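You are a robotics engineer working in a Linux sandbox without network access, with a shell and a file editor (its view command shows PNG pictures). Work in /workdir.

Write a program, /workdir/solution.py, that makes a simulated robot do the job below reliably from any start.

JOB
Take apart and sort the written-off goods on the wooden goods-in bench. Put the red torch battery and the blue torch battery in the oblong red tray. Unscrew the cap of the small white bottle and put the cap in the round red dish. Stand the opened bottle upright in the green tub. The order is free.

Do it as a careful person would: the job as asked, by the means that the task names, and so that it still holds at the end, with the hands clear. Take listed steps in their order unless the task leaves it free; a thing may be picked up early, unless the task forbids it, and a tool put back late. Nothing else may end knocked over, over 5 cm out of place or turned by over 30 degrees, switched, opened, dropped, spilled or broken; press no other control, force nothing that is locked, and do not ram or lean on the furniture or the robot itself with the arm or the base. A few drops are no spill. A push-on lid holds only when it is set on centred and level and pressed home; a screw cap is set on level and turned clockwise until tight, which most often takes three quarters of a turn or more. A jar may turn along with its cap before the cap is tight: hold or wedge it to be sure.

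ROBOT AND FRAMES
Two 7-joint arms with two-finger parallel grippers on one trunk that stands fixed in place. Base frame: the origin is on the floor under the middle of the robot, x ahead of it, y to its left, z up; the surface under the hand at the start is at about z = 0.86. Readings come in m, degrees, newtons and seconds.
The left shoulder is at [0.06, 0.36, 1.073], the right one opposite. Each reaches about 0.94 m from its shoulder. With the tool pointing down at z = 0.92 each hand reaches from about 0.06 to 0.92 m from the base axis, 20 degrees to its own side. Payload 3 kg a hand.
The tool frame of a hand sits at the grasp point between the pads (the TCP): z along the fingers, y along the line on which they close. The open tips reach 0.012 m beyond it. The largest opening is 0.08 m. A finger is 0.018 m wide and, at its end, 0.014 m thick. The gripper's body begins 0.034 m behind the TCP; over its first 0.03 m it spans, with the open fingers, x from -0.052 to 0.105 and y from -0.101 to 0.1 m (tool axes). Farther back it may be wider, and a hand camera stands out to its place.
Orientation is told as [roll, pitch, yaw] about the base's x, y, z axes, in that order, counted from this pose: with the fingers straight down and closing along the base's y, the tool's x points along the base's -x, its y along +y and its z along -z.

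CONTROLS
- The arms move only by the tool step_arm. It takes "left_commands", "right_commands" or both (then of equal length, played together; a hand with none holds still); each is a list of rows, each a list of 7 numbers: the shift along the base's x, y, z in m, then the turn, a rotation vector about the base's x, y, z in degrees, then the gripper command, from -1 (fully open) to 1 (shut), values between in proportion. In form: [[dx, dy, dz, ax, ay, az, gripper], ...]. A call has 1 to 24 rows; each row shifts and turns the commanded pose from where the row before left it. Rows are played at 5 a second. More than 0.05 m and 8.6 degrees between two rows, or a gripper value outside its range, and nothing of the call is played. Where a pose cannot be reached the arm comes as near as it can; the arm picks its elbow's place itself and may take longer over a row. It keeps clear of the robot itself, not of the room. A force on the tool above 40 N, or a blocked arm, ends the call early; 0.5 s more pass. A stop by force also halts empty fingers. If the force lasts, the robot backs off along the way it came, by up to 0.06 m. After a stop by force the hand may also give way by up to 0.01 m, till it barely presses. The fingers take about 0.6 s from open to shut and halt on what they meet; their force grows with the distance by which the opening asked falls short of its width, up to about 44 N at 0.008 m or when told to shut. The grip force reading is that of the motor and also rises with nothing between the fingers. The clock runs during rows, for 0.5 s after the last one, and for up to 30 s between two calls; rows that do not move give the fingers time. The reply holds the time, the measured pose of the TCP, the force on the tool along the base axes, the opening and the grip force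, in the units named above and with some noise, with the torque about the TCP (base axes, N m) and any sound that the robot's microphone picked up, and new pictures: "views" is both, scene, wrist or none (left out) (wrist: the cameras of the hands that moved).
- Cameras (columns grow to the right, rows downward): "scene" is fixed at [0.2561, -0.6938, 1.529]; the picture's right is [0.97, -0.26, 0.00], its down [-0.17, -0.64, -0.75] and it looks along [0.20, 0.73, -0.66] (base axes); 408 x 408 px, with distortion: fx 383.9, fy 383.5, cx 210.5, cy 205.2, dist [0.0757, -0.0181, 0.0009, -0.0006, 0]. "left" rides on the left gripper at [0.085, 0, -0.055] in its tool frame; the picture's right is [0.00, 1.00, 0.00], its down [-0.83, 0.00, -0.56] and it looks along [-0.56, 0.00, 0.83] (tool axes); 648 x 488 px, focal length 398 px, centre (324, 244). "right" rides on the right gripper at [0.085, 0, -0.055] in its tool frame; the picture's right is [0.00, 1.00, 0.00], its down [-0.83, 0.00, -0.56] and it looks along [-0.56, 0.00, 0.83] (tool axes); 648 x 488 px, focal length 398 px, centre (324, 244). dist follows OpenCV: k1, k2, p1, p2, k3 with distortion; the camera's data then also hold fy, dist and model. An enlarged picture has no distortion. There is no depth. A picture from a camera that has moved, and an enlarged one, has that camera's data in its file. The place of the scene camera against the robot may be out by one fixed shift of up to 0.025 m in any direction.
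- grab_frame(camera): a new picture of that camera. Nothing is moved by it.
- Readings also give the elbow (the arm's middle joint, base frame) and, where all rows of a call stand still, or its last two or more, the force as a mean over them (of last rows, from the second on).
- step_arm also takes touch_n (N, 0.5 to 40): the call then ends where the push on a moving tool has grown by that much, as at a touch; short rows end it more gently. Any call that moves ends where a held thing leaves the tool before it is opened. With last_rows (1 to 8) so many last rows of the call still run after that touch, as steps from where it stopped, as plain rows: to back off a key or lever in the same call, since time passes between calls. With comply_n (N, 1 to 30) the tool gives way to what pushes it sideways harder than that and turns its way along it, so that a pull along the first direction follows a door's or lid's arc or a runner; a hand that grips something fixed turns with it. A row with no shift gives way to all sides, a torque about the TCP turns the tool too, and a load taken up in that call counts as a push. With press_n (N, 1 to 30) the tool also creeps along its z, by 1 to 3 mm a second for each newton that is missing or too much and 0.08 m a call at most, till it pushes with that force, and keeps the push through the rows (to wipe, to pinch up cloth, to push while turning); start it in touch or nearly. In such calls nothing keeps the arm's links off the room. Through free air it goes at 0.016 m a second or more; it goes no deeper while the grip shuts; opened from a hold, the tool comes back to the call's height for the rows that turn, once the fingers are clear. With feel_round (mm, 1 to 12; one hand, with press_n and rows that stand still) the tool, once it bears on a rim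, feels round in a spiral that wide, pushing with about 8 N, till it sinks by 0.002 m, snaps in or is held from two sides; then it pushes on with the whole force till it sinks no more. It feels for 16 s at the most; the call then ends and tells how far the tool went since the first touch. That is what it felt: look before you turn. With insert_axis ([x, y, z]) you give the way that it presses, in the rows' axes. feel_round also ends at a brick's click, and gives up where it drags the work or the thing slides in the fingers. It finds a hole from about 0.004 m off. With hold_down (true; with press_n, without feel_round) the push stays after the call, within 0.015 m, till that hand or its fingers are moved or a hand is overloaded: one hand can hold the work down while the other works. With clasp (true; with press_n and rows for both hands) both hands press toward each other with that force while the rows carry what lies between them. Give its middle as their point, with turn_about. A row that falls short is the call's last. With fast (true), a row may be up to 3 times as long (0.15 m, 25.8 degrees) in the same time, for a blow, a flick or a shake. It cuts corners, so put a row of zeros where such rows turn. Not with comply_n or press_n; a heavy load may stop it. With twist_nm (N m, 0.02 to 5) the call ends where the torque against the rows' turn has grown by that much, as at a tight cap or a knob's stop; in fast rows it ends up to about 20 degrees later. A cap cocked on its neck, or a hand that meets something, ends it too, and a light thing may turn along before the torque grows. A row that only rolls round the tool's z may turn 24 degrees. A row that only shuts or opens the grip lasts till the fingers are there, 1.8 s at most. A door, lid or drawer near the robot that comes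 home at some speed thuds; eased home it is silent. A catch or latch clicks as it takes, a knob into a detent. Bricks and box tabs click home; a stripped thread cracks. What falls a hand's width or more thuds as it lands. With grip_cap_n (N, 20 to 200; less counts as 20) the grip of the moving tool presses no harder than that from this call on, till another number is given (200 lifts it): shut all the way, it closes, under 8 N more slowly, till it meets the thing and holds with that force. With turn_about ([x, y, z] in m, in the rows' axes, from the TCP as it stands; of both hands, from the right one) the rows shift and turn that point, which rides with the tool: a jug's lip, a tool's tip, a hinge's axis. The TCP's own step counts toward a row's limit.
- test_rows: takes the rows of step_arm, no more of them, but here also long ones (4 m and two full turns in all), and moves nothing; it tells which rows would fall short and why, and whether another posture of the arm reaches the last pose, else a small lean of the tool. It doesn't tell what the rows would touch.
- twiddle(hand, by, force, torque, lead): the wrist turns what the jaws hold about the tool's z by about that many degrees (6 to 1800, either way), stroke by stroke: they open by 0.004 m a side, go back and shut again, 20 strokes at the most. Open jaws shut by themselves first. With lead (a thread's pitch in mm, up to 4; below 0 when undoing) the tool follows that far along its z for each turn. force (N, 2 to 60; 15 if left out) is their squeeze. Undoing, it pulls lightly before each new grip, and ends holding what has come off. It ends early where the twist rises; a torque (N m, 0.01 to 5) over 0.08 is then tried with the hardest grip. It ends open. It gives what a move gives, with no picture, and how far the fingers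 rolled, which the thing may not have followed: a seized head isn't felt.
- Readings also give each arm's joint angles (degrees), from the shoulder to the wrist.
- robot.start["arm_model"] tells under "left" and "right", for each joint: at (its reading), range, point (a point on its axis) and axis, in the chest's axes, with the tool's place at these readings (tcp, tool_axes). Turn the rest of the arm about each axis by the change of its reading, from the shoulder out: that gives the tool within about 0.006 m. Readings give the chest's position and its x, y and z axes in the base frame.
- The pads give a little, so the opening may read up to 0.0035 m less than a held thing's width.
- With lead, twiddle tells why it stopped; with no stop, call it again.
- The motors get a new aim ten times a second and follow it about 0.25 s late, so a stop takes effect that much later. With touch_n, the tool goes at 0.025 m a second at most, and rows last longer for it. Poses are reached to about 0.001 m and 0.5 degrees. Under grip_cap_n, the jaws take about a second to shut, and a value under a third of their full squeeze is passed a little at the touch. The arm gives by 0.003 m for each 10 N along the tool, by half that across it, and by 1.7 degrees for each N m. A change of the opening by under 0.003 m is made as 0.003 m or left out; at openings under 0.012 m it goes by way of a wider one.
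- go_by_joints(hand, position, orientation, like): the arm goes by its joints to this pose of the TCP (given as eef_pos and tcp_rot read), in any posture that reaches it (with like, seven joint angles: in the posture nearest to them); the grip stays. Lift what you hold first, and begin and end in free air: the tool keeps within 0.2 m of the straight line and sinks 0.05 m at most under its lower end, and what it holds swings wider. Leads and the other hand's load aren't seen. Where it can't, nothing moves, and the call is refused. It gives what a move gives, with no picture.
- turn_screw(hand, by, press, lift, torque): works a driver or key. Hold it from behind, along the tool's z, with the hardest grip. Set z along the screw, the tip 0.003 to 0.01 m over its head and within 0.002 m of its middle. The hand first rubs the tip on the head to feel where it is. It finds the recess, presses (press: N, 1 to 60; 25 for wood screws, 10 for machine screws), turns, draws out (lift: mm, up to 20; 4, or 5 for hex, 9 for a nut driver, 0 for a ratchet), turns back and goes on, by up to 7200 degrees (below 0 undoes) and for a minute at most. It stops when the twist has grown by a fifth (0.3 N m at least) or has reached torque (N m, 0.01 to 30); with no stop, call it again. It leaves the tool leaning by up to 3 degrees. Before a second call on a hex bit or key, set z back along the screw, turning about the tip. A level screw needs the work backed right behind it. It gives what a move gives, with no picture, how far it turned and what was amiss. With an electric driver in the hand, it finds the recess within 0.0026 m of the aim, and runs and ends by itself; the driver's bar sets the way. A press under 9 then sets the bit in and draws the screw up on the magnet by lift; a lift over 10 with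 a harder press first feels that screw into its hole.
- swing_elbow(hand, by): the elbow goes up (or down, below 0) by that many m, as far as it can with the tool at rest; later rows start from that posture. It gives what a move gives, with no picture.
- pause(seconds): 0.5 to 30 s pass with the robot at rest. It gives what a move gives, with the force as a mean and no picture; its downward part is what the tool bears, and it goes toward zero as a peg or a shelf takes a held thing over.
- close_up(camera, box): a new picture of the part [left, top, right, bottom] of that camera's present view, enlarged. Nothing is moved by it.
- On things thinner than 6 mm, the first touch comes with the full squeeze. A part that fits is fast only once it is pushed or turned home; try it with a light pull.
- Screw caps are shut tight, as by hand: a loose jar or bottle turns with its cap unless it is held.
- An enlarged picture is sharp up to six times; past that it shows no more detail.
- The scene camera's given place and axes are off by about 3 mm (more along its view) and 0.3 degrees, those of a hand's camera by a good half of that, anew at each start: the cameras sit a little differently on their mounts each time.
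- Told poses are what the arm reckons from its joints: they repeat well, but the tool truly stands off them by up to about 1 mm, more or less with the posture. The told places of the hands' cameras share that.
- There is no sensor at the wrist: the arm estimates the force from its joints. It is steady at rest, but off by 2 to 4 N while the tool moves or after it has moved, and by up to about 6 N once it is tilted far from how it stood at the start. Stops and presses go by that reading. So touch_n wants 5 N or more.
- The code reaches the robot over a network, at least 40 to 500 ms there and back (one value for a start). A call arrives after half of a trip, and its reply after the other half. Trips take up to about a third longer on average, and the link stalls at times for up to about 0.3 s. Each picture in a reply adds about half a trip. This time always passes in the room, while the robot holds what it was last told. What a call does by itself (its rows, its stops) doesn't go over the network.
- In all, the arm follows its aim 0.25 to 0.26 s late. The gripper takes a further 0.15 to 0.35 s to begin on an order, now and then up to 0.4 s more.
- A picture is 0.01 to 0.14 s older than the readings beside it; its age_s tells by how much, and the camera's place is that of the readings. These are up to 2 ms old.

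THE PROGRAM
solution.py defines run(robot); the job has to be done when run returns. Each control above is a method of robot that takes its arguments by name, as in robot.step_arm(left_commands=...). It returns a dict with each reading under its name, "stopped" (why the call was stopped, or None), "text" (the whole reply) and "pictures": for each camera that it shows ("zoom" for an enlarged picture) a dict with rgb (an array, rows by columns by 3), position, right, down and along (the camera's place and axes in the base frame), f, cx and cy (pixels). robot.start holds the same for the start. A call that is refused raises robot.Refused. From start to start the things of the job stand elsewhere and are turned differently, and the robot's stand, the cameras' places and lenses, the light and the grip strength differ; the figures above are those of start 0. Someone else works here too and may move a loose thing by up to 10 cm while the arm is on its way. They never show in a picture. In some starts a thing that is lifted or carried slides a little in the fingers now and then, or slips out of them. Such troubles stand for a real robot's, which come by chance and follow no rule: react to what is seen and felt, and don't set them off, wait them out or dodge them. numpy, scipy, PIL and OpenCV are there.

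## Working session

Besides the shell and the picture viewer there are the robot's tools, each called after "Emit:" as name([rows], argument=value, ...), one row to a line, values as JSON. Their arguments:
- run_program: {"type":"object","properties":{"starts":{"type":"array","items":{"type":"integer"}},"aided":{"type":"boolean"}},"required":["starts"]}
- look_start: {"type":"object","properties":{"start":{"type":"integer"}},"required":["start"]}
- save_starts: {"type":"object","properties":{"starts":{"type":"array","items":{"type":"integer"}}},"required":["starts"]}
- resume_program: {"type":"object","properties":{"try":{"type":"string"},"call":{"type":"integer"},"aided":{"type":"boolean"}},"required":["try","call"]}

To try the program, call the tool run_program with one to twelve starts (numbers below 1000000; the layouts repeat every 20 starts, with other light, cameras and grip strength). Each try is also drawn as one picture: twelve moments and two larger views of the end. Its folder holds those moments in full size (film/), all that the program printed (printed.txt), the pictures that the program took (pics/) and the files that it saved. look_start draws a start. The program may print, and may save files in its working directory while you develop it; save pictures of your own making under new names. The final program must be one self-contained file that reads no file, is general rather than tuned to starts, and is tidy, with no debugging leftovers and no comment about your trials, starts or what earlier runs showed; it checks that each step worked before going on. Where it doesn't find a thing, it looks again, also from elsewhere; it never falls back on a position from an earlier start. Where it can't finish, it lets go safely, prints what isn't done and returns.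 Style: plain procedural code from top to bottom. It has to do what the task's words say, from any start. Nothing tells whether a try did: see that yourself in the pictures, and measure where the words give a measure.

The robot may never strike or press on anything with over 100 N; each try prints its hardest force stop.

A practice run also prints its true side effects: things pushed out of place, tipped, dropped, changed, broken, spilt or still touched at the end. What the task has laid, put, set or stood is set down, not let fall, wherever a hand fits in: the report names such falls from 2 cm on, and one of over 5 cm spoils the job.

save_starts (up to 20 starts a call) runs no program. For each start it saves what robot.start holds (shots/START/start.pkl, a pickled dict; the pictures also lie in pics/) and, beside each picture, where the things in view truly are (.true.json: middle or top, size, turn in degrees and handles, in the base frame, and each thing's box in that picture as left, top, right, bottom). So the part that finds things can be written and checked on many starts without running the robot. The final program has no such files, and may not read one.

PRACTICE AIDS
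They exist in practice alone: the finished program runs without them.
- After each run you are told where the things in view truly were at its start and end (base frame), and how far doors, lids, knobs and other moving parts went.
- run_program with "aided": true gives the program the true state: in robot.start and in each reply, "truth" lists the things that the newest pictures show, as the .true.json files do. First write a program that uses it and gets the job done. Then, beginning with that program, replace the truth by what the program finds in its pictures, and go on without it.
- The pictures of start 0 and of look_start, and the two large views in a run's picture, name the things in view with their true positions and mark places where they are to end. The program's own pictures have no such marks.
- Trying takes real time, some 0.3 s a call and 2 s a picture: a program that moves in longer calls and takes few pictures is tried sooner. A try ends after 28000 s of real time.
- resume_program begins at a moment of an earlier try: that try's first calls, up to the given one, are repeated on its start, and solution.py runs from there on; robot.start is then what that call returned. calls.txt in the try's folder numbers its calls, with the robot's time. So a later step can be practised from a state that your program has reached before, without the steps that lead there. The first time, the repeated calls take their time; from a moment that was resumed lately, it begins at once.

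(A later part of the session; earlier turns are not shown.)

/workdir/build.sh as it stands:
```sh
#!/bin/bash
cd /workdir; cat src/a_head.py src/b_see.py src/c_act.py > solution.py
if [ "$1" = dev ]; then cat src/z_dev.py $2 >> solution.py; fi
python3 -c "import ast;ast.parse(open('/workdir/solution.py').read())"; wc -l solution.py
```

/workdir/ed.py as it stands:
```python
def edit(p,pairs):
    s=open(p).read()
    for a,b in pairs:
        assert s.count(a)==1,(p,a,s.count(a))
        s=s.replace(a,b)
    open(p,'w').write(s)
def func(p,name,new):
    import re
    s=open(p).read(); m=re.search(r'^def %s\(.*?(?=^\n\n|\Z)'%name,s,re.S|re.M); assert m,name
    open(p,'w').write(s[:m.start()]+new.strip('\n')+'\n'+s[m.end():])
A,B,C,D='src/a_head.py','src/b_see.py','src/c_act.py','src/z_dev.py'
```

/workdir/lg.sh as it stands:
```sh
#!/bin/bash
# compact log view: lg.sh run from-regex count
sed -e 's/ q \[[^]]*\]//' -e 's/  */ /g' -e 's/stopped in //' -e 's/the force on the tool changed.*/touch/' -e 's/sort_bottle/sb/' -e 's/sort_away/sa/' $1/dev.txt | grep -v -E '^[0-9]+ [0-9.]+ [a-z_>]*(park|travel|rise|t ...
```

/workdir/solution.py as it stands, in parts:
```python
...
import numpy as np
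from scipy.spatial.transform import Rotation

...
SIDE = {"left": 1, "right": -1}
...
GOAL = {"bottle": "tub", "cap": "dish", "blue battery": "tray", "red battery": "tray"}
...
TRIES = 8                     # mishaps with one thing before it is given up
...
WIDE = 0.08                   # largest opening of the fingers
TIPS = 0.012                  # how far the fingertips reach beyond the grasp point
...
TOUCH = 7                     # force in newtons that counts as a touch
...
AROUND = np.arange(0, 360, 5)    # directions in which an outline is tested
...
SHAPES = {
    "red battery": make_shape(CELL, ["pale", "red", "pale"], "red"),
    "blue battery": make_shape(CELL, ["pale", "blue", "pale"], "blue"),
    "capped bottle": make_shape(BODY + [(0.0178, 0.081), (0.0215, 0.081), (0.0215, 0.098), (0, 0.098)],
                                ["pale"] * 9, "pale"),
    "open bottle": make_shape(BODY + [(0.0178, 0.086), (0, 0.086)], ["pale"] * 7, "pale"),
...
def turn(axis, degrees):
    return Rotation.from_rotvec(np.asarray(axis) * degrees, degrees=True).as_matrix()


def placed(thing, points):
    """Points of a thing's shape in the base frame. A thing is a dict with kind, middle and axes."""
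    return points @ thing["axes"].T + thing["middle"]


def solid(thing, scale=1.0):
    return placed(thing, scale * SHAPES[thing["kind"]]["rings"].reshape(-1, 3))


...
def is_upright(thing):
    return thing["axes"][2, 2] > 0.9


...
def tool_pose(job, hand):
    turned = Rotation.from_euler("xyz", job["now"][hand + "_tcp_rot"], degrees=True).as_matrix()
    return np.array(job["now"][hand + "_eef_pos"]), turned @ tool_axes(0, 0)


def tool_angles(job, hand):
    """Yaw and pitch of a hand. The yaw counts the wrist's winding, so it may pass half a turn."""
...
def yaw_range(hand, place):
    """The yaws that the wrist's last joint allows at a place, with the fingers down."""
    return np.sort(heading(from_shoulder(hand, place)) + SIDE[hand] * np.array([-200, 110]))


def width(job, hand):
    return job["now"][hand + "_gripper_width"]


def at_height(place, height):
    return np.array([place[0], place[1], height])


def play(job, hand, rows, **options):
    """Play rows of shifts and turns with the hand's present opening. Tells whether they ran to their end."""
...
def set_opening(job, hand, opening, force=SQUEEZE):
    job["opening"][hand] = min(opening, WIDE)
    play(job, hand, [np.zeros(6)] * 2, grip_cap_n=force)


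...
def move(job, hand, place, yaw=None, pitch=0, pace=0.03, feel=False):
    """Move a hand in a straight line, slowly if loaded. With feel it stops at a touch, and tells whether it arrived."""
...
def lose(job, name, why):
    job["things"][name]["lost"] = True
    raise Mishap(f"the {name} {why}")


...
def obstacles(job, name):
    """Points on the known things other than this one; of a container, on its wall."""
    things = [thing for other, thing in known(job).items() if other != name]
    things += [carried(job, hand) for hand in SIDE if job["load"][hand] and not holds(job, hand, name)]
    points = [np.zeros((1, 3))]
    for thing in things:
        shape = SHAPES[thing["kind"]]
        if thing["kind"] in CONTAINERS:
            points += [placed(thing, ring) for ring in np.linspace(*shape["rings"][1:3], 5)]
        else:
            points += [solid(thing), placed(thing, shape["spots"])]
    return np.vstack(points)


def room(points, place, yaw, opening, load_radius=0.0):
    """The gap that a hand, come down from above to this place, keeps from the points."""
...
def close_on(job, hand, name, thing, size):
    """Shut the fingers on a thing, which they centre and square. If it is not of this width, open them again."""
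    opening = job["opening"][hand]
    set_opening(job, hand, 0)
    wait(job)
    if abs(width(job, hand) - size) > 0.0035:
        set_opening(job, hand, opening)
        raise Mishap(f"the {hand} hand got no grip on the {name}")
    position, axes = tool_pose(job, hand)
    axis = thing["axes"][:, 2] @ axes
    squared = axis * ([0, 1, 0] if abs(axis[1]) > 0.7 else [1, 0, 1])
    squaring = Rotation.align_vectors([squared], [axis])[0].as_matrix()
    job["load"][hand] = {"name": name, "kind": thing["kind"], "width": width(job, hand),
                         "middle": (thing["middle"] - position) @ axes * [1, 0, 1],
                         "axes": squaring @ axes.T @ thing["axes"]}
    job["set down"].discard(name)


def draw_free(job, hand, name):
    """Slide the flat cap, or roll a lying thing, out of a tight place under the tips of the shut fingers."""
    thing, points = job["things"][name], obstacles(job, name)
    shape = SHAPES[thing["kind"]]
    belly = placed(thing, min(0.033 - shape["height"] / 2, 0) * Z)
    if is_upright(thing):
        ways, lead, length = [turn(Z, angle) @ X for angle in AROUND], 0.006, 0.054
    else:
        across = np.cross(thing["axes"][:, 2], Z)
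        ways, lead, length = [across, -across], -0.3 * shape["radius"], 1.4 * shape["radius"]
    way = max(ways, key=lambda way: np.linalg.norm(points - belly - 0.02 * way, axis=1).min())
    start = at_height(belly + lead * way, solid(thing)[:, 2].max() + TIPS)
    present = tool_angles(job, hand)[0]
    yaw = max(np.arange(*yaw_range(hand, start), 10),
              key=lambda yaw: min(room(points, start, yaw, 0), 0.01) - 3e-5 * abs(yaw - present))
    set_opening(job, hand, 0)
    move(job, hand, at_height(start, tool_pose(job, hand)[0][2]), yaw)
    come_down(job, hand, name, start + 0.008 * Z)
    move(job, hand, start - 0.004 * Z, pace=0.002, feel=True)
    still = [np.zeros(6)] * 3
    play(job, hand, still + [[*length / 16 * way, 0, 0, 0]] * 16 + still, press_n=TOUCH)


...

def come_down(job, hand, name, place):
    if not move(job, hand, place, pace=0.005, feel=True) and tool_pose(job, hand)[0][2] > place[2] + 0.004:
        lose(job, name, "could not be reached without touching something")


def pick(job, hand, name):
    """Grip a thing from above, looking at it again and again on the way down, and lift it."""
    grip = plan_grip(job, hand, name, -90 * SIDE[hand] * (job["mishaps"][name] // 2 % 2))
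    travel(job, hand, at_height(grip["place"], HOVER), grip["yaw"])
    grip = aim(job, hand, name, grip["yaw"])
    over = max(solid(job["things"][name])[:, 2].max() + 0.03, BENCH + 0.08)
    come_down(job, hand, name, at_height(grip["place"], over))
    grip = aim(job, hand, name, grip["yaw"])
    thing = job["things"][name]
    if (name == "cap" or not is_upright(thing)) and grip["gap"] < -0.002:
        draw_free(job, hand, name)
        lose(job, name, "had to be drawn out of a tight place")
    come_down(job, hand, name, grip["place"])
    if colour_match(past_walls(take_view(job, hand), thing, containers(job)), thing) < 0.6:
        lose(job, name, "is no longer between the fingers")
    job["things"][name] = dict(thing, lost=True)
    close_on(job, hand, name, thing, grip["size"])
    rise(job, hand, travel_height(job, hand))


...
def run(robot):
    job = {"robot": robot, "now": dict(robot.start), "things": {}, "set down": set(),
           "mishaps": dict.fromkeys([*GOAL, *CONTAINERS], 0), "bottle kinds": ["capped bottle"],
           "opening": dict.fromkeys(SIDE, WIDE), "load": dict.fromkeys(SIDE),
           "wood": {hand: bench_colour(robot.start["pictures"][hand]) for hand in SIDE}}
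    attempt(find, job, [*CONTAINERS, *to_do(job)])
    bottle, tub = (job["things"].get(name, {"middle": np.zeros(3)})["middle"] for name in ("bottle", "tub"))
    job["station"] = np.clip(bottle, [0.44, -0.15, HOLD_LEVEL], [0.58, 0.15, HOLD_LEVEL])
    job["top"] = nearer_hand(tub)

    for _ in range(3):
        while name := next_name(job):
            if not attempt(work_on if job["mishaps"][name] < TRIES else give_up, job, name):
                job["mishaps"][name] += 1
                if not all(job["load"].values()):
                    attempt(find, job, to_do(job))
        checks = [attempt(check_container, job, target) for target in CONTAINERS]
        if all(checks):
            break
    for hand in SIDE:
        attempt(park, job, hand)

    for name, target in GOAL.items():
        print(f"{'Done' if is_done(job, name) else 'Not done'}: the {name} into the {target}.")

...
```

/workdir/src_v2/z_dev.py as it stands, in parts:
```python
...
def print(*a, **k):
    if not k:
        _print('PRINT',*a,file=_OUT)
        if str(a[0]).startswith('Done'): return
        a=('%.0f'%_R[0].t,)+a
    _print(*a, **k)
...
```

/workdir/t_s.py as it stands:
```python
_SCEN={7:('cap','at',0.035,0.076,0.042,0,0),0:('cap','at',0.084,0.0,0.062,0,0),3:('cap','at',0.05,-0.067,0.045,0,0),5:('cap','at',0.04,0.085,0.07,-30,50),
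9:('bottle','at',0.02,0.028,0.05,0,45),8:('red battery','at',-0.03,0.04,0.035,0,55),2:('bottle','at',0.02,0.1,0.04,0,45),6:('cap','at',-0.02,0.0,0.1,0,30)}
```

```bash
cd /workdir && ./lg.sh runs/035_start6 INJECT 75; echo ------; ./lg.sh runs/035_start2 INJECT 60
```

```text
INJECT ('cap', 'at', -0.02, 0.0, 0.1, 0, 30) right
37 97.5 sa>put R [0.5264, -0.2521, 0.9717] yaw 0 F [-1.1, 3.6, -0.1] w 0.08 g 0.0 ## heard: thud
38 103.1 sa>put R [0.5264, -0.2521, 0.9717] yaw 0 F [-1.1, 3.6, 0.0] w 0.0 g 0.1 
PRINT Mishap: the cap slipped out of the right hand.
 note cap [ 0.546 -0.2365 0.872 ] U 0.9 err [-2 -1 -1] tilt 0
 in holder bottle [ 0.5685 -0.0536 1.0743] U 0.82 err [ 1 -1 0] tilt 1 axis [0.01 0. 1. ]
46 114.1 sb>take_top R [0.5692, -0.0541, 1.1528] yaw 0 F [-0.2, 0.8, -0.4] w 0.0675 g 0.1 
47 116.0 sb>take_top R [0.5682, -0.0529, 1.1218] yaw 0 F [1.8, 2.9, -0.7] w 0.0675 g 0.0 
48 118.8 sb>take_top>close_on R [0.568, -0.053, 1.1218] yaw 0 F [2.6, 3.9, -1.1] w 0.0375 g 20.6 
50 121.2 sb>release_body L [0.5681, -0.05, 1.0553] yaw -8 F [4.7, -0.1, -1.9] w 0.0795 g 0.0 
51 124.2 sb>release_body>draw_back L [0.5686, 0.0082, 1.0556] yaw -6 F [4.9, -1.4, -3.4] w 0.0795 g 0.0 
55 134.6 sb R [0.5681, -0.053, 1.0318] yaw 0 F [0.4, 3.3, -2.0] w 0.0365 g 22.8 
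 track tub [ 0.7185 -0.251 0.8895] U 0.78 err [-1 -1 -1] tilt 0 off 2.2
59 141.3 sb>put>put R [0.7188, -0.251, 1.0307] yaw 0 F [0.9, 1.8, -1.8] w 0.0357 g 24.5 
60 142.0 sb>put>put R [0.7176, -0.2507, 1.0291] yaw 0 F [0.8, 1.8, -1.3] w 0.0357 g 24.9 
 track tub [ 0.719 -0.251 0.8895] U 0.75 err [-1 -1 -1] tilt 0 off 0.5
63 147.2 put>put>lower R [0.7185, -0.2505, 0.9635] yaw 0 F [1.1, 1.4, -0.1] w 0.0357 g 25.1 
64 149.4 put>put>lower R [0.7186, -0.2512, 0.9577] yaw 0 F [-0.9, 2.0, 1.2] w 0.0357 g 25.0 STOP row 8 (right hand): touch
66 152.3 put>put>let_go R [0.7185, -0.2512, 0.9577] yaw 0 F [-0.9, 2.1, 1.2] w 0.0537 g 0.1 
67 154.0 put>put>let_go R [0.7179, -0.2512, 1.0076] yaw 0 F [0.1, 1.4, -2.5] w 0.0537 g 0.2 
68 157.6 put>put>let_go R [0.7177, -0.2512, 1.0077] yaw 0 F [0.1, 1.3, -2.4] w 0.0 g 40.8 
 track tub [ 0.719 -0.251 0.8895] U 0.93 err [-1 -1 -1] tilt 0 off 0.0
 track bottle [ 0.7057 -0.2505 0.907 ] U 0.89 err [ 1 -1 0] tilt 0 off 13.4
 track cap [ 0.547 -0.2345 0.872 ] U 0.98 err [-1 1 -1] tilt 0 off 2.2
77 169.6 fetch>pick>aim R [0.5457, -0.2349, 1.0697] yaw -30 F [1.2, 3.2, -1.6] w 0.056 g 0.1 
78 175.0 fetch>pick>come_down R [0.5482, -0.2351, 0.9499] yaw -30 F [0.5, 3.2, 0.3] w 0.053 g 0.0 
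79 175.9 fetch>pick>come_down R [0.5482, -0.2349, 0.9399] yaw -30 F [0.9, 2.3, 0.6] w 0.053 g 0.0 
 track cap [ 0.5465 -0.2345 0.872 ] U 0.96 err [-1 1 -1] tilt 0 off 0.5
82 177.8 fetch>pick>aim R [0.5462, -0.2343, 0.9401] yaw -30 F [1.9, 1.2, 0.1] w 0.053 g 0.0 
83 181.6 fetch>pick>draw_free R [0.5463, -0.2342, 0.9402] yaw -30 F [1.9, 1.2, 0.1] w 0.0 g 2.1 
84 182.4 fetch>pick>draw_free R [0.547, -0.2407, 0.9398] yaw -26 F [0.8, 3.3, 0.2] w 0.0 g 2.1 
85 184.5 pick>draw_free>come_down R [0.5453, -0.2404, 0.9001] yaw -26 F [0.4, 2.1, 0.1] w 0.0 g 1.9 
86 186.4 fetch>pick>draw_free R [0.5477, -0.2403, 0.8942] yaw -26 F [-0.2, 1.7, -0.2] w 0.0 g 2.7 STOP row 7 (right hand): touch
88 192.9 fetch>pick>draw_free R [0.5477, -0.2937, 0.8941] yaw -26 F [-0.7, 6.0, 6.8] w 0.0 g 2.0 
PRINT Mishap: the cap had to be drawn out of a tight place.
 note cap [ 0.549 -0.288 0.872] U 0.94 err [-2 -2 -1] tilt 0
 track cap [ 0.5495 -0.287 0.872 ] U 0.95 err [-1 -1 -1] tilt 0 off 1.1
96 203.0 fetch>pick>aim R [0.5498, -0.2868, 1.0701] yaw 15 F [0.7, 1.2, -1.0] w 0.064 g 0.0 
97 208.3 fetch>pick>come_down R [0.5496, -0.2871, 0.9551] yaw 15 F [0.4, 1.0, 0.1] w 0.053 g 0.0 
98 209.5 fetch>pick>come_down R [0.5496, -0.2869, 0.94] yaw 15 F [-0.3, 1.9, 1.0] w 0.053 g 0.1 
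 track cap [ 0.549 -0.2875 0.872 ] U 0.91 err [-2 -1 -1] tilt 0 off 0.7
101 211.4 fetch>pick>aim R [0.5494, -0.288, 0.9399] yaw 15 F [-0.2, 1.7, 1.7] w 0.053 g 0.1 
102 215.0 fetch>pick>draw_free R [0.5494, -0.288, 0.94] yaw 15 F [-0.1, 1.9, 1.7] w 0.0 g 0.0 
103 215.7 fetch>pick>draw_free R [0.5489, -0.2808, 0.9401] yaw 19 F [-0.4, 0.7, -0.9] w 0.0 g 0.1 
104 218.1 pick>draw_free>come_down R [0.5482, -0.2812, 0.9002] yaw 19 F [0.7, 2.1, -1.5] w 0.0 g 0.0 
105 219.9 fetch>pick>draw_free R [0.5486, -0.2814, 0.8942] yaw 19 F [0.4, 2.5, -0.5] w 0.0 g 0.0 STOP row 6 (right hand): touch
107 226.6 fetch>pick>draw_free R [0.5444, -0.2275, 0.8939] yaw 19 F [0.1, 0.4, 6.7] w 0.0 g 0.1 
PRINT Mishap: the cap had to be drawn out of a tight place.
 note cap [ 0.5465 -0.237 0.872 ] U 0.91 err [-1 -2 -1] tilt 0
 track blue battery [0.5885 0.1085 0.8892] U 0.94 err [-1 -1 -1] tilt 0 off 2.0
116 240.9 fetch>pick>aim L [0.5885, 0.1087, 1.0708] yaw 0 F [1.8, -1.1, -1.6] w 0.0635 g 0.0 
117 246.2 fetch>pick>come_down L [0.5882, 0.1083, 0.9529] yaw 0 F [2.0, -2.6, -1.9] w 0.0585 g 0.1 
118 247.0 fetch>pick>come_down L [0.5884, 0.1083, 0.9485] yaw 0 F [2.2, -1.1, -1.0] w 0.0585 g 0.0 
 track blue battery [0.5865 0.109 0.8892] U 0.82 err [-3 -1 -1] tilt 0 off 2.1
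121 248.9 fetch>pick>aim L [0.5866, 0.1089, 0.9484] yaw 0 F [2.9, 0.5, -0.8] w 0.0585 g 0.0 
122 251.5 fetch>pick>come_down L [0.5869, 0.1098, 0.8999] yaw 0 F [2.8, 0.4, -0.7] w 0.0585 g 0.0 
125 255.2 fetch>pick>close_on L [0.5869, 0.1097, 0.9003] yaw 0 F [2.9, 0.3, -0.7] w 0.033 g 21.1 
127 258.0 fetch>pick>rise L [0.5865, 0.109, 0.9753] yaw 0 F [3.0, 1.1, -1.4] w 0.029 g 0.0 STOP row 7 (left hand): the held thing left the tool; the c
PRINT Mishap: the blue battery slipped out of the left hand.
 note blue battery [0.5825 0.06 0.8764] L80 0.87 err [ 1 0 -1] tilt 90
 track blue battery [0.5835 0.0615 0.8764] L82 0.95 err [ 2 2 -1] tilt 90 off 1.8
137 272.7 fetch>pick>aim L [0.5838, 0.0607, 1.0701] yaw 172 F [1.9, 0.0, -2.5] w 0.0798 g 0.1 
138 278.1 fetch>pick>come_down L [0.5843, 0.0612, 0.9545] yaw 172 F [4.0, -2.5, -0.5] w 0.0798 g 0.1 
139 279.3 fetch>pick>come_down L [0.584, 0.0613, 0.94] yaw 172 F [4.7, -0.9, -1.0] w 0.0798 g 0.2 
 track blue battery [0.5845 0.0615 0.8764] L82 0.83 err [ 3 2 -1] tilt 90 off 1.0
142 281.2 fetch>pick>aim L [0.5841, 0.0613, 0.9403] yaw 172 F [4.7, -1.7, -1.5] w 0.0798 g 0.2 
143 284.4 fetch>pick>come_down L [0.5845, 0.061, 0.878] yaw 172 F [3.7, -0.3, -2.9] w 0.0798 g 0.1 
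146 287.9 fetch>pick>close_on L [0.5844, 0.061, 0.8782] yaw 172 F [2.7, -0.2, -1.4] w 0.061 g 20.9 
 track tray [0.53 0.2995 0.882 ] U 0.66 err [0 0 0] tilt 0 off 3.2
153 301.7 sa>put>put L [0.5451, 0.3004, 0.9975] yaw 0 F [0.7, -1.2, -3.1] w 0.0607 g 25.9 
154 303.0 sa>put>put L [0.5447, 0.2988, 0.9574] yaw 0 F [3.1, -1.4, -2.7] w 0.0607 g 26.1 
 track tray [0.531 0.2985 0.882 ] U 0.6 err [ 1 -1 0] tilt 0 off 1.4
157 308.1 put>put>lower L [0.5447, 0.2988, 0.8893] yaw 0 F [2.5, -2.1, -2.9] w 0.0607 g 25.7 
158 310.0 put>put>lower L [0.5449, 0.2993, 0.8823] yaw 0 F [3.4, -0.6, -1.1] w 0.0607 g 25.8 STOP row 7 (left hand): touch
160 312.9 put>put>let_go L [0.5449, 0.2994, 0.8823] yaw 0 F [3.0, -1.2, -1.7] w 0.0767 g 0.0 
------
INJECT ('bottle', 'at', 0.02, 0.1, 0.04, 0, 45) right
69 160.4 sb>put R [0.6394, -0.2033, 0.9909] yaw 0 F [1.2, -3.1, 3.0] w 0.08 g 0.1 
70 165.3 sb>put R [0.6394, -0.2033, 0.991] yaw 0 F [1.3, -3.1, 2.9] w 0.0 g 8.7 
PRINT Mishap: the bottle slipped out of the right hand.
 note bottle [ 0.6765 -0.196 0.886 ] L-52 0.83 err [-1 -2 0] tilt 90
 track bottle [ 0.68 -0.1955 0.886 ] L-54 0.72 err [ 2 -2 0] tilt 90 off 3.5
77 177.6 fetch>pick>aim R [0.6683, -0.1797, 1.069] yaw -54 F [0.9, -0.5, 1.3] w 0.0745 g 0.1 
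78 183.2 fetch>pick>come_down R [0.6688, -0.1796, 0.9519] yaw -54 F [-0.8, -2.2, 0.6] w 0.0745 g 0.0 
79 184.4 fetch>pick>come_down R [0.6691, -0.1797, 0.9491] yaw -54 F [-0.3, -1.8, -0.4] w 0.0745 g 0.1 STOP row 2 (right hand): touch
PRINT Mishap: the bottle could not be reached without touching something.
 note bottle [ 0.678 -0.196 0.886] L-54 0.84 err [-1 -3 1] tilt 91
 track bottle [ 0.6785 -0.193 0.886 ] L-53 0.9 err [-1 0 1] tilt 91 off 3.0
88 198.1 fetch>pick>aim R [0.6671, -0.1781, 1.0704] yaw -53 F [-0.7, -0.8, -0.3] w 0.0749 g 0.0 
89 203.6 fetch>pick>come_down R [0.6673, -0.1776, 0.9526] yaw -53 F [0.0, -1.6, -0.8] w 0.0749 g 0.1 
90 205.0 fetch>pick>come_down R [0.6675, -0.1776, 0.9487] yaw -53 F [-0.2, -2.6, 0.9] w 0.0749 g 0.0 STOP row 2 (right hand): touch
PRINT Mishap: the bottle could not be reached without touching something.
 note bottle [ 0.678 -0.196 0.886] L-54 0.84 err [-1 -3 1] tilt 91
 track blue battery [0.4895 0.061 0.8892] U 0.93 err [ 0 1 -1] tilt 0 off 5.1
100 222.4 fetch>pick>aim L [0.4899, 0.0609, 1.0701] yaw 0 F [-0.4, 1.2, 1.4] w 0.0601 g 0.0 
101 227.9 fetch>pick>come_down L [0.4898, 0.0612, 0.9522] yaw 0 F [0.4, 0.8, 1.7] w 0.0601 g 0.0 
102 228.8 fetch>pick>come_down L [0.4898, 0.0613, 0.9469] yaw 0 F [1.0, 0.8, 0.2] w 0.0601 g 0.0 
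 track FAILED blue battery [0.4895 0.061 0.8892] U 0.0 err [-24 -84 -1] tilt 0
PRINT Mishap: the blue battery is not where it was expected.
 note blue battery [0.513 0.145 0.8892] U 0.85 err [-1 0 -1] tilt 0
 track blue battery [0.515 0.145 0.8892] U 0.65 err [ 1 0 -1] tilt 0 off 2.0
112 242.0 fetch>pick>aim L [0.5153, 0.1453, 1.0703] yaw -60 F [0.5, 0.3, -1.1] w 0.0601 g 0.0 
113 247.5 fetch>pick>come_down L [0.5153, 0.1451, 0.9521] yaw -60 F [1.4, 0.9, 0.7] w 0.0601 g 0.0 
114 248.4 fetch>pick>come_down L [0.5152, 0.1451, 0.948] yaw -60 F [0.6, 0.7, 0.3] w 0.0601 g 0.1 
 track blue battery [0.5145 0.1445 0.8892] U 0.69 err [ 1 0 -1] tilt 0 off 0.7
117 251.1 fetch>pick>aim L [0.5142, 0.1441, 0.9479] yaw -60 F [1.4, 0.9, -0.4] w 0.0601 g 0.2 
118 253.8 fetch>pick>come_down L [0.5144, 0.1444, 0.8993] yaw -60 F [0.8, 1.1, 0.0] w 0.0601 g 0.1 
121 257.9 fetch>pick>close_on L [0.5145, 0.1443, 0.8995] yaw -60 F [0.7, 0.8, 0.0] w 0.0328 g 26.0 
 track tray [0.43 0.25 0.882] U 0.66 err [0 0 0] tilt 0 off 0.5
127 269.5 sa>put>put L [0.4448, 0.2498, 1.0199] yaw 0 F [-0.4, 1.1, -1.0] w 0.0324 g 25.9 
128 271.0 sa>put>put L [0.4449, 0.2497, 0.9779] yaw 0 F [0.5, 0.5, -0.9] w 0.0324 g 26.1 
 track tray [0.4325 0.25 0.882 ] U 0.58 err [3 0 0] tilt 0 off 2.5
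131 276.8 put>put>lower L [0.4451, 0.2494, 0.9122] yaw 0 F [1.3, -0.4, 0.2] w 0.0324 g 25.9 
132 279.4 put>put>lower L [0.4449, 0.2496, 0.9036] yaw 0 F [0.2, 2.2, 1.7] w 0.0324 g 25.7 STOP row 9 (left hand): touch
134 282.4 put>put>let_go L [0.4449, 0.2496, 0.9036] yaw 0 F [0.2, 1.8, 1.7] w 0.0484 g 0.1 
135 284.3 put>put>let_go L [0.4443, 0.2495, 0.9535] yaw 0 F [0.9, 0.1, -0.3] w 0.0484 g 0.0 
136 287.4 put>put>let_go L [0.4452, 0.2495, 0.9531] yaw 0 F [0.1, -0.1, 0.1] w 0.0 g 39.6 
 track tray [0.4305 0.251 0.882 ] U 0.84 err [1 1 0] tilt 0 off 2.2
 track blue battery [0.4432 0.2501 0.8932] U 0.8 err [-1 1 -1] tilt 0 off 1.6
 track red battery [0.37 0.05 0.8892] U 0.86 err [ 0 0 -1] tilt 0 off 3.6
146 301.0 fetch>pick>aim L [0.3703, 0.0505, 1.0698] yaw 0 F [1.1, 1.4, -1.0] w 0.0601 g 0.0 
147 306.6 fetch>pick>come_down L [0.3707, 0.0502, 0.9521] yaw 0 F [-0.1, 0.8, -0.3] w 0.0601 g 0.1 
148 307.5 fetch>pick>come_down L [0.3706, 0.0503, 0.947] yaw 0 F [-0.4, 1.0, 0.3] w 0.0601 g 0.0 
 track red battery [0.371 0.0505 0.8892] U 0.9 err [ 1 1 -1] tilt 0 off 1.1
151 310.0 fetch>pick>aim L [0.3707, 0.0501, 0.9472] yaw 0 F [-0.2, -0.7, 0.9] w 0.0601 g 0.1 
152 312.7 fetch>pick>come_down L [0.3707, 0.0507, 0.9004] yaw 0 F [0.6, 2.0, 0.7] w 0.0601 g 0.1 
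155 316.8 fetch>pick>close_on L [0.3707, 0.0507, 0.9005] yaw 0 F [0.5, 2.0, 0.8] w 0.0328 g 26.1 
 track tray [0.4295 0.251 0.882 ] U 0.68 err [0 1 0] tilt 0 off 1.0
161 327.8 sa>put>put L [0.3849, 0.2522, 1.0212] yaw 0 F [0.2, 2.4, -1.0] w 0.0328 g 26.3 
162 329.3 sa>put>put L [0.3844, 0.2529, 0.98] yaw 0 F [0.6, 0.0, -1.5] w 0.0328 g 26.0 
 track tray [0.43 0.2515 0.882 ] U 0.64 err [0 2 0] tilt 0 off 0.7
165 335.0 put>put>lower L [0.3846, 0.2527, 0.9133] yaw 0 F [0.0, 0.8, -1.3] w 0.0328 g 25.9 
166 337.6 put>put>lower L [0.3847, 0.2529, 0.9045] yaw 0 F [0.2, 1.8, 0.4] w 0.0328 g 26.2 STOP row 9 (left hand): touch
168 340.9 put>put>let_go L [0.3848, 0.2529, 0.9045] yaw 0 F [0.3, 1.2, -0.3] w 0.0488 g 0.0 
169 342.8 put>put>let_go L [0.3847, 0.2527, 0.954] yaw 0 F [1.6, -0.2, 0.0] w 0.0488 g 0.1 
170 345.7 put>put>let_go L [0.384, 0.2527, 0.9543] yaw 0 F [1.4, -0.4, 0.2] w 0.0 g 31.8 
```

```bash
cd /workdir && ls runs/035_start2 runs/035_start2/pics | head -40; ls runs/035_start6; python3 -c "
import json,glob
f=sorted(glob.glob('shots/502/pics/*scene*.true.json'))
print(f)
for t in json.load(open(f[0])) if isinstance(json.load(open(f[0])),list) else json.load(open(f[0])).values(): print(t)
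" | cut -c1-300
```

```text
runs/035_start2:
calls.txt
dev.txt
film
film.png
log.pkl
pics
printed.txt
solution.py

runs/035_start2/pics:
000_left.json
000_left.png
000_right.json
000_right.png
000_scene.json
000_scene.png
005_left.json
005_left.png
010_right.json
010_right.png
014_right.json
014_right.png
019_right.json
019_right.png
024_right.json
024_right.png
050_right.json
050_right.png
055_right.json
055_right.png
069_right.json
069_right.png
072_right.json
072_right.png
094_right.json
094_right.png
097_right.json
097_right.png
107_right.json
calls.txt
dev.txt
film
film.png
log.pkl
pics
printed.txt
solution.py
['shots/502/pics/000_scene.true.json']
0.0
[{'name': 'torch battery', 'centre': [0.37, 0.05, 0.89], 'size': [0.033, 0.033, 0.061], 'yaw': 180.0, 'tilt': 0, 'foot_top_z': [0.86, 0.921], 'box': [216, 183, 229, 206]}, {'name': 'faulty goods tray', 'top': [0.43, 0.25, 0.864], 'size': [0.18, 0.12], 'yaw': 180.0}, {'name': 'torch battery', 'centre
```

View /workdir/runs/035_start2/pics/069_right.png

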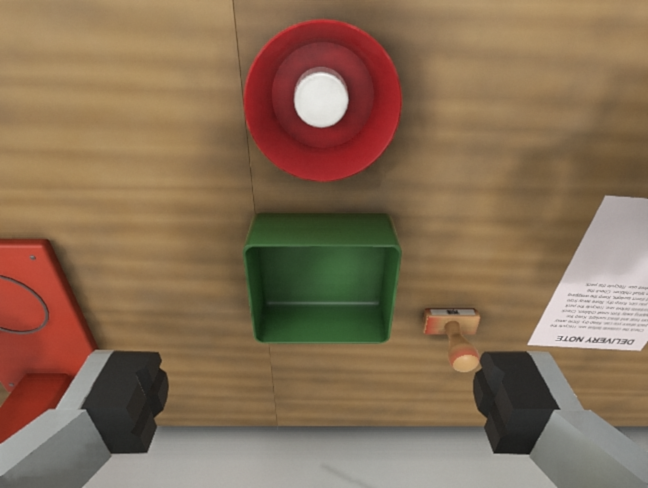

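View /workdir/runs/035_start2/film.png

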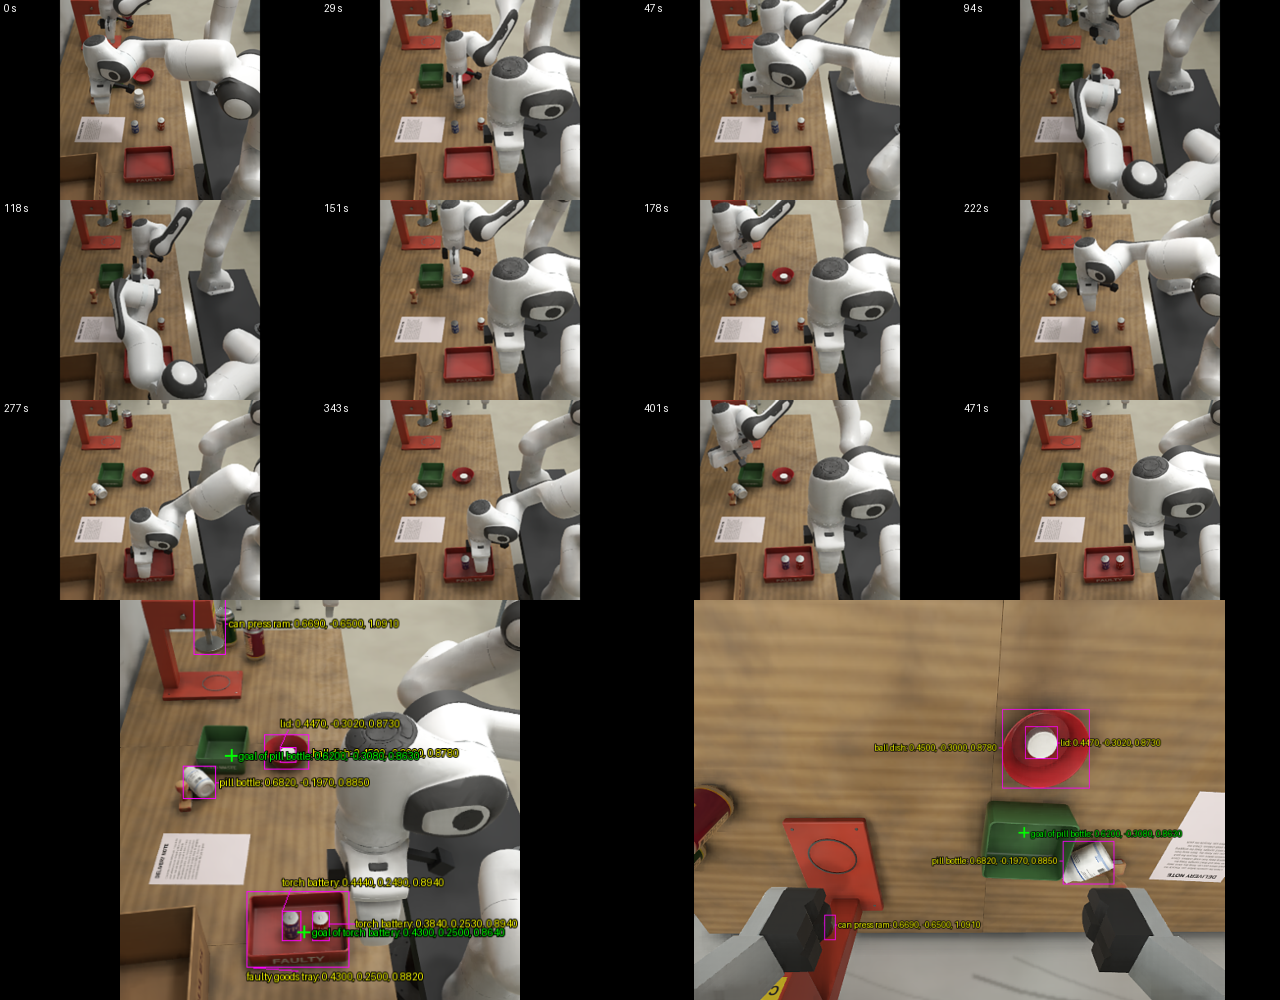

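```bash
cd /workdir && cp -r src src_v4b && cat > /tmp/e.py <<'EOF'
from ed import *
edit(A,[("from scipy.spatial.transform import Rotation","from scipy.spatial import KDTree\nfrom scipy.spatial.transform import Rotation")])
edit(C,[('''    """Points on the known things other than this one; of a container, on its wall."""''',
'''    """Points on the other known things (of a container, on its wall), and where the way to this one was barred."""'''),
("    points = [np.zeros((1, 3))]\n","    points = [np.zeros(3), *job[\"bumps\"][name]]\n"),
('''    job["set down"].discard(name)
''','''    job["set down"].discard(name)
    job["bumps"][name] = []
'''),
('''"bottle kinds": ["capped bottle"],
           "opening": dict.fromkeys(SIDE, WIDE), "load": dict.fromkeys(SIDE),
''','''"bumps": {name: [] for name in GOAL},
           "opening": dict.fromkeys(SIDE, WIDE), "load": dict.fromkeys(SIDE), "bottle kinds": ["capped bottle"],
'''),
('''    if (name == "cap" or not is_upright(thing)) and grip["gap"] < -0.002:
        draw_free(job, hand, name)
        lose(job, name, "had to be drawn out of a tight place")
''','''    if (name == "cap" or not is_upright(thing)) and grip["gap"] < -0.002 and job["mishaps"][name] < TRIES - 2:
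        shift = way_out(job, name)
        if shift.any():
            draw_out(job, hand, name, shift)
            lose(job, name, "had to be drawn out of a tight place")
'''),
("def draw_free(","def draw_out("),
])
func(C,'draw_out','''def way_out(job, name):
    """The shift along the bench that gains a thing most room without running it into anything; zero if none does."""
    thing = job["things"][name]
    shape, axis = SHAPES[thing["kind"]], thing["axes"][:, 2]
    if is_upright(thing):
        shifts = [length * turn(Z, angle) @ X for angle in AROUND for length in np.linspace(0.012, 0.054, 8)]
    else:
        roll, slide = 0.7 * shape["radius"] * np.cross(axis, Z), 0.04 * axis
        shifts = [roll, -roll, slide, -slide]
    core = thing["middle"] + np.outer([-1, 0, 1], max(shape["height"] / 2 - shape["radius"], 0) * axis)
    gaps = KDTree(obstacles(job, name)).query(core + np.linspace(0, shifts, 8)[:, :, None])[0]
    gains = (gaps[-1] - gaps[0]).mean(axis=1) * (gaps.min(axis=(0, 2)) > gaps[0].min() - 0.003)
    return shifts[gains.argmax()] * (gains.max() > 0.005)


def draw_out(job, hand, name, shift):
    """Shift the flat cap or a lying thing under the tips of the shut fingers. What rolls goes half as far as they."""
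    thing, points = job["things"][name], obstacles(job, name)
    belly = placed(thing, min(0.033 - SHAPES[thing["kind"]]["height"] / 2, 0) * Z)
    rolls = not is_upright(thing) and abs(shift @ thing["axes"][:, 2]) < 0.01
    lead, stroke = (-0.4 * shift, 2 * shift) if rolls else (0.006 * shift / np.linalg.norm(shift), shift)
    start = at_height(belly + lead, solid(thing)[:, 2].max() + TIPS)
    present = tool_angles(job, hand)[0]
    yaw = max(np.arange(*yaw_range(hand, start), 10),
              key=lambda yaw: min(room(points, start, yaw, 0), 0.01) - 3e-5 * abs(yaw - present))
    set_opening(job, hand, 0)
    move(job, hand, at_height(start, tool_pose(job, hand)[0][2]), yaw)
    come_down(job, hand, name, start + 0.008 * Z)
    move(job, hand, start - 0.004 * Z, pace=0.002, feel=True)
    still = [np.zeros(6)] * 3
    play(job, hand, still + [[*stroke / 16, 0, 0, 0]] * 16 + still, press_n=TOUCH)
''')
func(C,'come_down','''def come_down(job, hand, name, place):
    """Come down on a thing by feel. If the hand is stopped short, note where its fingertips are as barred."""
    if not move(job, hand, place, pace=0.005, feel=True) and tool_pose(job, hand)[0][2] > place[2] + 0.004:
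        position, axes = tool_pose(job, hand)
        job["bumps"][name] += [position + axes @ [0, side * (width(job, hand) / 2 + 0.007), TIPS] for side in (-1, 1)]
        lose(job, name, "could not be reached without touching something")
''')
EOF
python3 /tmp/e.py || PYTHONPATH=. python3 /tmp/e.py; sed -i 's/draw_free/draw_out/g' lg.sh; cat t_base.py t_s.py > /tmp/t.py; ./build.sh dev /tmp/t.py; grep -n "draw_free" solution.py; awk 'length>120' src/[abc]*.py; python3 -c "import solution" ; rm -f dev.txt
```

```text
1255 solution.py
```

Emit:
run_program(starts=[6,2,0,3,8,7], aided=true)

```text
start 6: the program ran to its end; ended at 373 s after 205 calls; force stops 0; side effects: none; picture: runs/036_start6/film.png
truly, at the start (base frame, m): torch battery middle [0.47, 0.1, 0.89], turned 180.0 degrees; faulty goods tray top [0.53, 0.3, 0.864], turned 180.0 degrees; torch battery middle [0.59, 0.11, 0.89], turned 180.0 degrees; pill bottle middle [0.57, -0.05, 0.908], turned 180.0 degrees; ball dish top [0.55, -0.25, 0.864], turned 180.0 degrees; food waste tub top [0.72, -0.25, 0.863], turned 180.0 degrees; lid middle [0.57, -0.05, 0.95], turned 180.0 degrees; ball dish middle [0.55, -0.25, 0.878], turned 180.0 degrees; faulty goods tray middle [0.53, 0.3, 0.882], turned 180.0 degrees; food waste tub middle [0.72, -0.25, 0.89], turned 180.0 degrees; rubber stamp middle [0.8, -0.1, 0.899], turned -90.0 degrees; delivery note middle [0.75, 0.09, 0.86], turned -94.0 degrees
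truly, at the end (base frame, m): torch battery middle [0.487, 0.298, 0.894], turned -180.0 degrees; faulty goods tray top [0.53, 0.3, 0.864], turned 180.0 degrees; torch battery middle [0.55, 0.298, 0.894], turned 180.0 degrees; pill bottle middle [0.713, -0.252, 0.912], turned -168.0 degrees; ball dish top [0.548, -0.252, 0.864], turned 179.0 degrees; food waste tub top [0.72, -0.25, 0.863], turned 180.0 degrees; faulty goods tray middle [0.53, 0.3, 0.882], turned 180.0 degrees
truly, parts that move: can press ram slides from 0 (shut) to 105 (open) mm: 0 at the start, 0 to 0 on the way, 0 at the end
0 scenario ('cap', 'at', -0.02, 0.0, 0.1, 0, 30)
101 Mishap: the cap slipped out of the right hand.
191 Mishap: the cap had to be drawn out of a tight place.

start 2: the program ran to its end; ended at 604 s after 304 calls; force stops 0; side effects: delivery note was pushed out of place; picture: runs/036_start2/film.png
truly, at the start (base frame, m): torch battery middle [0.37, 0.05, 0.89], turned 180.0 degrees; faulty goods tray top [0.43, 0.25, 0.864], turned 180.0 degrees; torch battery middle [0.49, 0.06, 0.89], turned 180.0 degrees; pill bottle middle [0.47, -0.1, 0.908], turned 180.0 degrees; ball dish top [0.45, -0.3, 0.864], turned 180.0 degrees; food waste tub top [0.62, -0.3, 0.863], turned 180.0 degrees; food waste tub middle [0.62, -0.3, 0.89], turned 180.0 degrees; delivery note middle [0.65, 0.04, 0.86], turned -94.0 degrees; lid middle [0.47, -0.1, 0.95], turned 180.0 degrees; ball dish middle [0.45, -0.3, 0.878], turned 180.0 degrees; can press ram middle [0.669, -0.65, 1.091], slid to 0.0 (shut 0.0, open 0.105); faulty goods tray middle [0.43, 0.25, 0.882], turned 180.0 degrees; rubber stamp middle [0.7, -0.15, 0.899], turned -90.0 degrees;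 can press lever middle [0.765, -0.674, 1.202], turned to 0.0 degrees (shut 0.0, open 135.0); empty carton middle [0.7, 0.42, 0.95], turned -87.0 degrees
truly, at the end (base frame, m): torch battery middle [0.385, 0.251, 0.894], turned -180.0 degrees; faulty goods tray top [0.43, 0.25, 0.864], turned -180.0 degrees; torch battery middle [0.445, 0.25, 0.894], turned -180.0 degrees; pill bottle middle [0.616, -0.301, 0.912], turned 135.0 degrees; ball dish top [0.45, -0.3, 0.864], turned 180.0 degrees; food waste tub top [0.62, -0.3, 0.863], turned 180.0 degrees; lid middle [0.447, -0.302, 0.873], turned -1.0 degrees; ball dish middle [0.45, -0.3, 0.878], turned 180.0 degrees; faulty goods tray middle [0.43, 0.25, 0.882], turned -180.0 degrees; can press ram middle [0.669, -0.65, 1.091], slid to 0.0 (shut 0.0, open 0.105)
truly, parts that move: can press ram slides from 0 (shut) to 105 (open) mm: 0 at the start, 0 to 0 on the way, 0 at the end; can press lever turns from 0 (shut) to 135 (open) degrees: 0 at the start, 0 to 0 on the way, 0 at the end
0 scenario ('bottle', 'at', 0.02, 0.1, 0.04, 0, 45)
163 Mishap: the bottle slipped out of the right hand.
187 Mishap: the bottle could not be reached without touching something.
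278 Mishap: the bottle slipped out of the left hand.
446 Mishap: the bottle slipped out of the left hand.
483 Mishap: the bottle had to be drawn out of a tight place.

start 0: the program ran to its end; ended at 512 s after 267 calls; force stops 0; side effects: none; picture: runs/036_start0/film.png
truly, at the start (base frame, m): torch battery middle [0.37, 0.05, 0.89], turned 180.0 degrees; faulty goods tray top [0.43, 0.25, 0.864], turned -180.0 degrees; torch battery middle [0.49, 0.06, 0.89], turned 180.0 degrees; pill bottle middle [0.47, -0.1, 0.908], turned -180.0 degrees; ball dish top [0.45, -0.3, 0.864], turned 180.0 degrees; food waste tub top [0.62, -0.3, 0.863], turned -180.0 degrees; lid middle [0.47, -0.1, 0.95], turned 180.0 degrees; ball dish middle [0.45, -0.3, 0.878], turned 180.0 degrees; food waste tub middle [0.62, -0.3, 0.89], turned -180.0 degrees; faulty goods tray middle [0.43, 0.25, 0.882], turned -180.0 degrees; rubber stamp middle [0.7, -0.15, 0.899], turned -90.0 degrees; delivery note middle [0.65, 0.04, 0.86], turned -94.0 degrees; empty carton middle [0.7, 0.42, 0.95], turned -87.0 degrees
truly, at the end (base frame, m): torch battery middle [0.385, 0.253, 0.881], turned -90.0 degrees; faulty goods tray top [0.43, 0.25, 0.864], turned -180.0 degrees; torch battery middle [0.445, 0.25, 0.894], turned -179.0 degrees; pill bottle middle [0.606, -0.3, 0.912], turned 173.0 degrees; ball dish top [0.45, -0.3, 0.864], turned -180.0 degrees; lid middle [0.449, -0.301, 0.873], turned 164.0 degrees; ball dish middle [0.45, -0.3, 0.878], turned -180.0 degrees; faulty goods tray middle [0.43, 0.25, 0.882], turned -180.0 degrees
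truly, parts that move: can press ram slides from 0 (shut) to 105 (open) mm: 0 at the start, 0 to 0 on the way, 0 at the end
0 scenario ('cap', 'at', 0.084, 0.0, 0.062, 0, 0)
39 Mishap: the bottle slipped out of the right hand.
132 Mishap: the cap slipped out of the right hand.
229 Mishap: the cap had to be drawn out of a tight place.
266 Mishap: the cap had to be drawn out of a tight place.
363 Mishap: the red battery slipped out of the left hand.

start 3: the program ran to its end; ended at 382 s after 206 calls; force stops 0; side effects: none; picture: runs/036_start3/film.png
truly, at the start (base frame, m): torch battery middle [0.37, 0.0, 0.89], turned 180.0 degrees; faulty goods tray top [0.43, 0.2, 0.864], turned -180.0 degrees; torch battery middle [0.49, 0.01, 0.89], turned 180.0 degrees; pill bottle middle [0.47, -0.15, 0.908], turned -180.0 degrees; ball dish top [0.45, -0.35, 0.864], turned 180.0 degrees; food waste tub top [0.62, -0.35, 0.863], turned -180.0 degrees; ball dish middle [0.45, -0.35, 0.878], turned 180.0 degrees; lid middle [0.47, -0.15, 0.95], turned 180.0 degrees; food waste tub middle [0.62, -0.35, 0.89], turned -180.0 degrees; delivery note middle [0.65, -0.01, 0.86], turned -94.0 degrees; rubber stamp middle [0.7, -0.2, 0.899], turned -90.0 degrees; faulty goods tray middle [0.43, 0.2, 0.882], turned -180.0 degrees; empty carton middle [0.7, 0.37, 0.95], turned -87.0 degrees
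truly, at the end (base frame, m): torch battery middle [0.385, 0.201, 0.894], turned -180.0 degrees; faulty goods tray top [0.43, 0.2, 0.864], turned -180.0 degrees; torch battery middle [0.447, 0.2, 0.894], turned -180.0 degrees; pill bottle middle [0.622, -0.35, 0.912], turned -173.0 degrees; ball dish top [0.451, -0.35, 0.864], turned 180.0 degrees; food waste tub top [0.62, -0.35, 0.863], turned 180.0 degrees; lid middle [0.45, -0.352, 0.886], turned -90.0 degrees; ball dish middle [0.451, -0.35, 0.878], turned 180.0 degrees; faulty goods tray middle [0.43, 0.2, 0.882], turned -180.0 degrees
truly, parts that move: can press ram slides from 0 (shut) to 105 (open) mm: 0 at the start, 0 to 0 on the way, 0 at the end
0 scenario ('cap', 'at', 0.05, -0.067, 0.045, 0, 0)
100 Mishap: the cap slipped out of the right hand.
190 Mishap: the cap had to be drawn out of a tight place.

start 8: the program ran to its end; ended at 959 s after 484 calls; force stops 0; side effects: cell red was dropped, not set down; torch battery was let fall 6 cm into its place; picture: runs/036_start8/film.png
truly, at the start (base frame, m): torch battery middle [0.37, 0.05, 0.89], turned 180.0 degrees; faulty goods tray top [0.43, 0.25, 0.864], turned -180.0 degrees; torch battery middle [0.49, 0.06, 0.89], turned 180.0 degrees; pill bottle middle [0.47, -0.1, 0.908], turned -180.0 degrees; ball dish top [0.45, -0.3, 0.864], turned 180.0 degrees; food waste tub top [0.62, -0.3, 0.863], turned -180.0 degrees; food waste tub middle [0.62, -0.3, 0.89], turned -180.0 degrees; lid middle [0.47, -0.1, 0.95], turned 180.0 degrees; ball dish middle [0.45, -0.3, 0.878], turned 180.0 degrees; rubber stamp middle [0.7, -0.15, 0.899], turned -90.0 degrees; delivery note middle [0.65, 0.04, 0.86],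 turned -94.0 degrees; can press ram middle [0.669, -0.65, 1.091], slid to 0.0 (shut 0.0, open 0.105); faulty goods tray middle [0.43, 0.25, 0.882], turned -180.0 degrees; empty carton middle [0.7, 0.42, 0.95], turned -87.0 degrees; can press lever middle [0.765, -0.673, 1.202], turned to 0.0 degrees (shut 0.0, open 135.0)
truly, at the end (base frame, m): torch battery middle [0.408, 0.315, 0.88], turned -89.0 degrees; faulty goods tray top [0.413, 0.285, 0.864], turned -179.0 degrees; torch battery middle [0.428, 0.283, 0.894], turned -179.0 degrees; pill bottle middle [0.621, -0.3, 0.912], turned -179.0 degrees; ball dish top [0.45, -0.3, 0.864], turned 180.0 degrees; food waste tub top [0.62, -0.3, 0.863], turned 180.0 degrees; faulty goods tray middle [0.413, 0.285, 0.882], turned -179.0 degrees; lid middle [0.451, -0.301, 0.873], turned 0.0 degrees; ball dish middle [0.45, -0.3, 0.878], turned 180.0 degrees; can press ram middle [0.669, -0.65, 1.091], slid to 0.0 (shut 0.0, open 0.105)
truly, parts that move: can press ram slides from 0 (shut) to 105 (open) mm: 0 at the start, 0 to 0 on the way, 0 at the end; can press lever turns from 0 (shut) to 135 (open) degrees: 0 at the start, 0 to 0 on the way, 0 at the end
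0 scenario ('red battery', 'at', -0.03, 0.04, 0.035, 0, 55)
300 Mishap: the left hand did not get to [0.399 0.288 0.935].
317 Mishap: the red battery slipped out of the left hand.
403 Mishap: the red battery could not be reached without touching something.
493 Mishap: the red battery could not be reached without touching something.
579 Mishap: the red battery could not be reached without touching something.
673 Mishap: the red battery had to be drawn out of a tight place.
766 Mishap: the red battery could not be reached without touching something.
857 Mishap: the red battery could not be reached without touching something.
866 Mishap: the tray is not where it was expected.
888 Mishap: the blue battery is not where it was expected.
958 Not done: the red battery into the tray.

start 7: the program ran to its end; ended at 377 s after 205 calls; force stops 0; side effects: none; picture: runs/036_start7/film.png
truly, at the start (base frame, m): torch battery middle [0.47, 0.1, 0.89], turned 180.0 degrees; faulty goods tray top [0.53, 0.3, 0.864], turned -180.0 degrees; torch battery middle [0.59, 0.11, 0.89], turned 180.0 degrees; pill bottle middle [0.57, -0.05, 0.908], turned -180.0 degrees; ball dish top [0.55, -0.25, 0.864], turned 180.0 degrees; food waste tub top [0.72, -0.25, 0.863], turned -180.0 degrees; faulty goods tray middle [0.53, 0.3, 0.882], turned -180.0 degrees; ball dish middle [0.55, -0.25, 0.878], turned 180.0 degrees; lid middle [0.57, -0.05, 0.95], turned 180.0 degrees; food waste tub middle [0.72, -0.25, 0.89], turned -180.0 degrees; can press ram middle [0.769, -0.6, 1.091], slid to 0.0 (shut 0.0, open 0.105); empty carton middle [0.8, 0.47, 0.95], turned -87.0 degrees; delivery note middle [0.75, 0.09, 0.86], turned -94.0 degrees
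truly, at the end (base frame, m): torch battery middle [0.486, 0.3, 0.894], turned -180.0 degrees; faulty goods tray top [0.53, 0.3, 0.864], turned -180.0 degrees; torch battery middle [0.547, 0.302, 0.894], turned 180.0 degrees; pill bottle middle [0.736, -0.251, 0.912], turned -180.0 degrees; ball dish top [0.55, -0.25, 0.864], turned 180.0 degrees; faulty goods tray middle [0.53, 0.3, 0.882], turned -180.0 degrees
truly, parts that move: can press ram slides from 0 (shut) to 105 (open) mm: 0 at the start, 0 to 0 on the way, 0 at the end; can press lever turns from 0 (shut) to 135 (open) degrees: 0 at the start, 0 to 0 on the way, 0 at the end
0 scenario ('cap', 'at', 0.035, 0.076, 0.042, 0, 0)
100 Mishap: the cap slipped out of the right hand.
190 Mishap: the cap had to be drawn out of a tight place.
```

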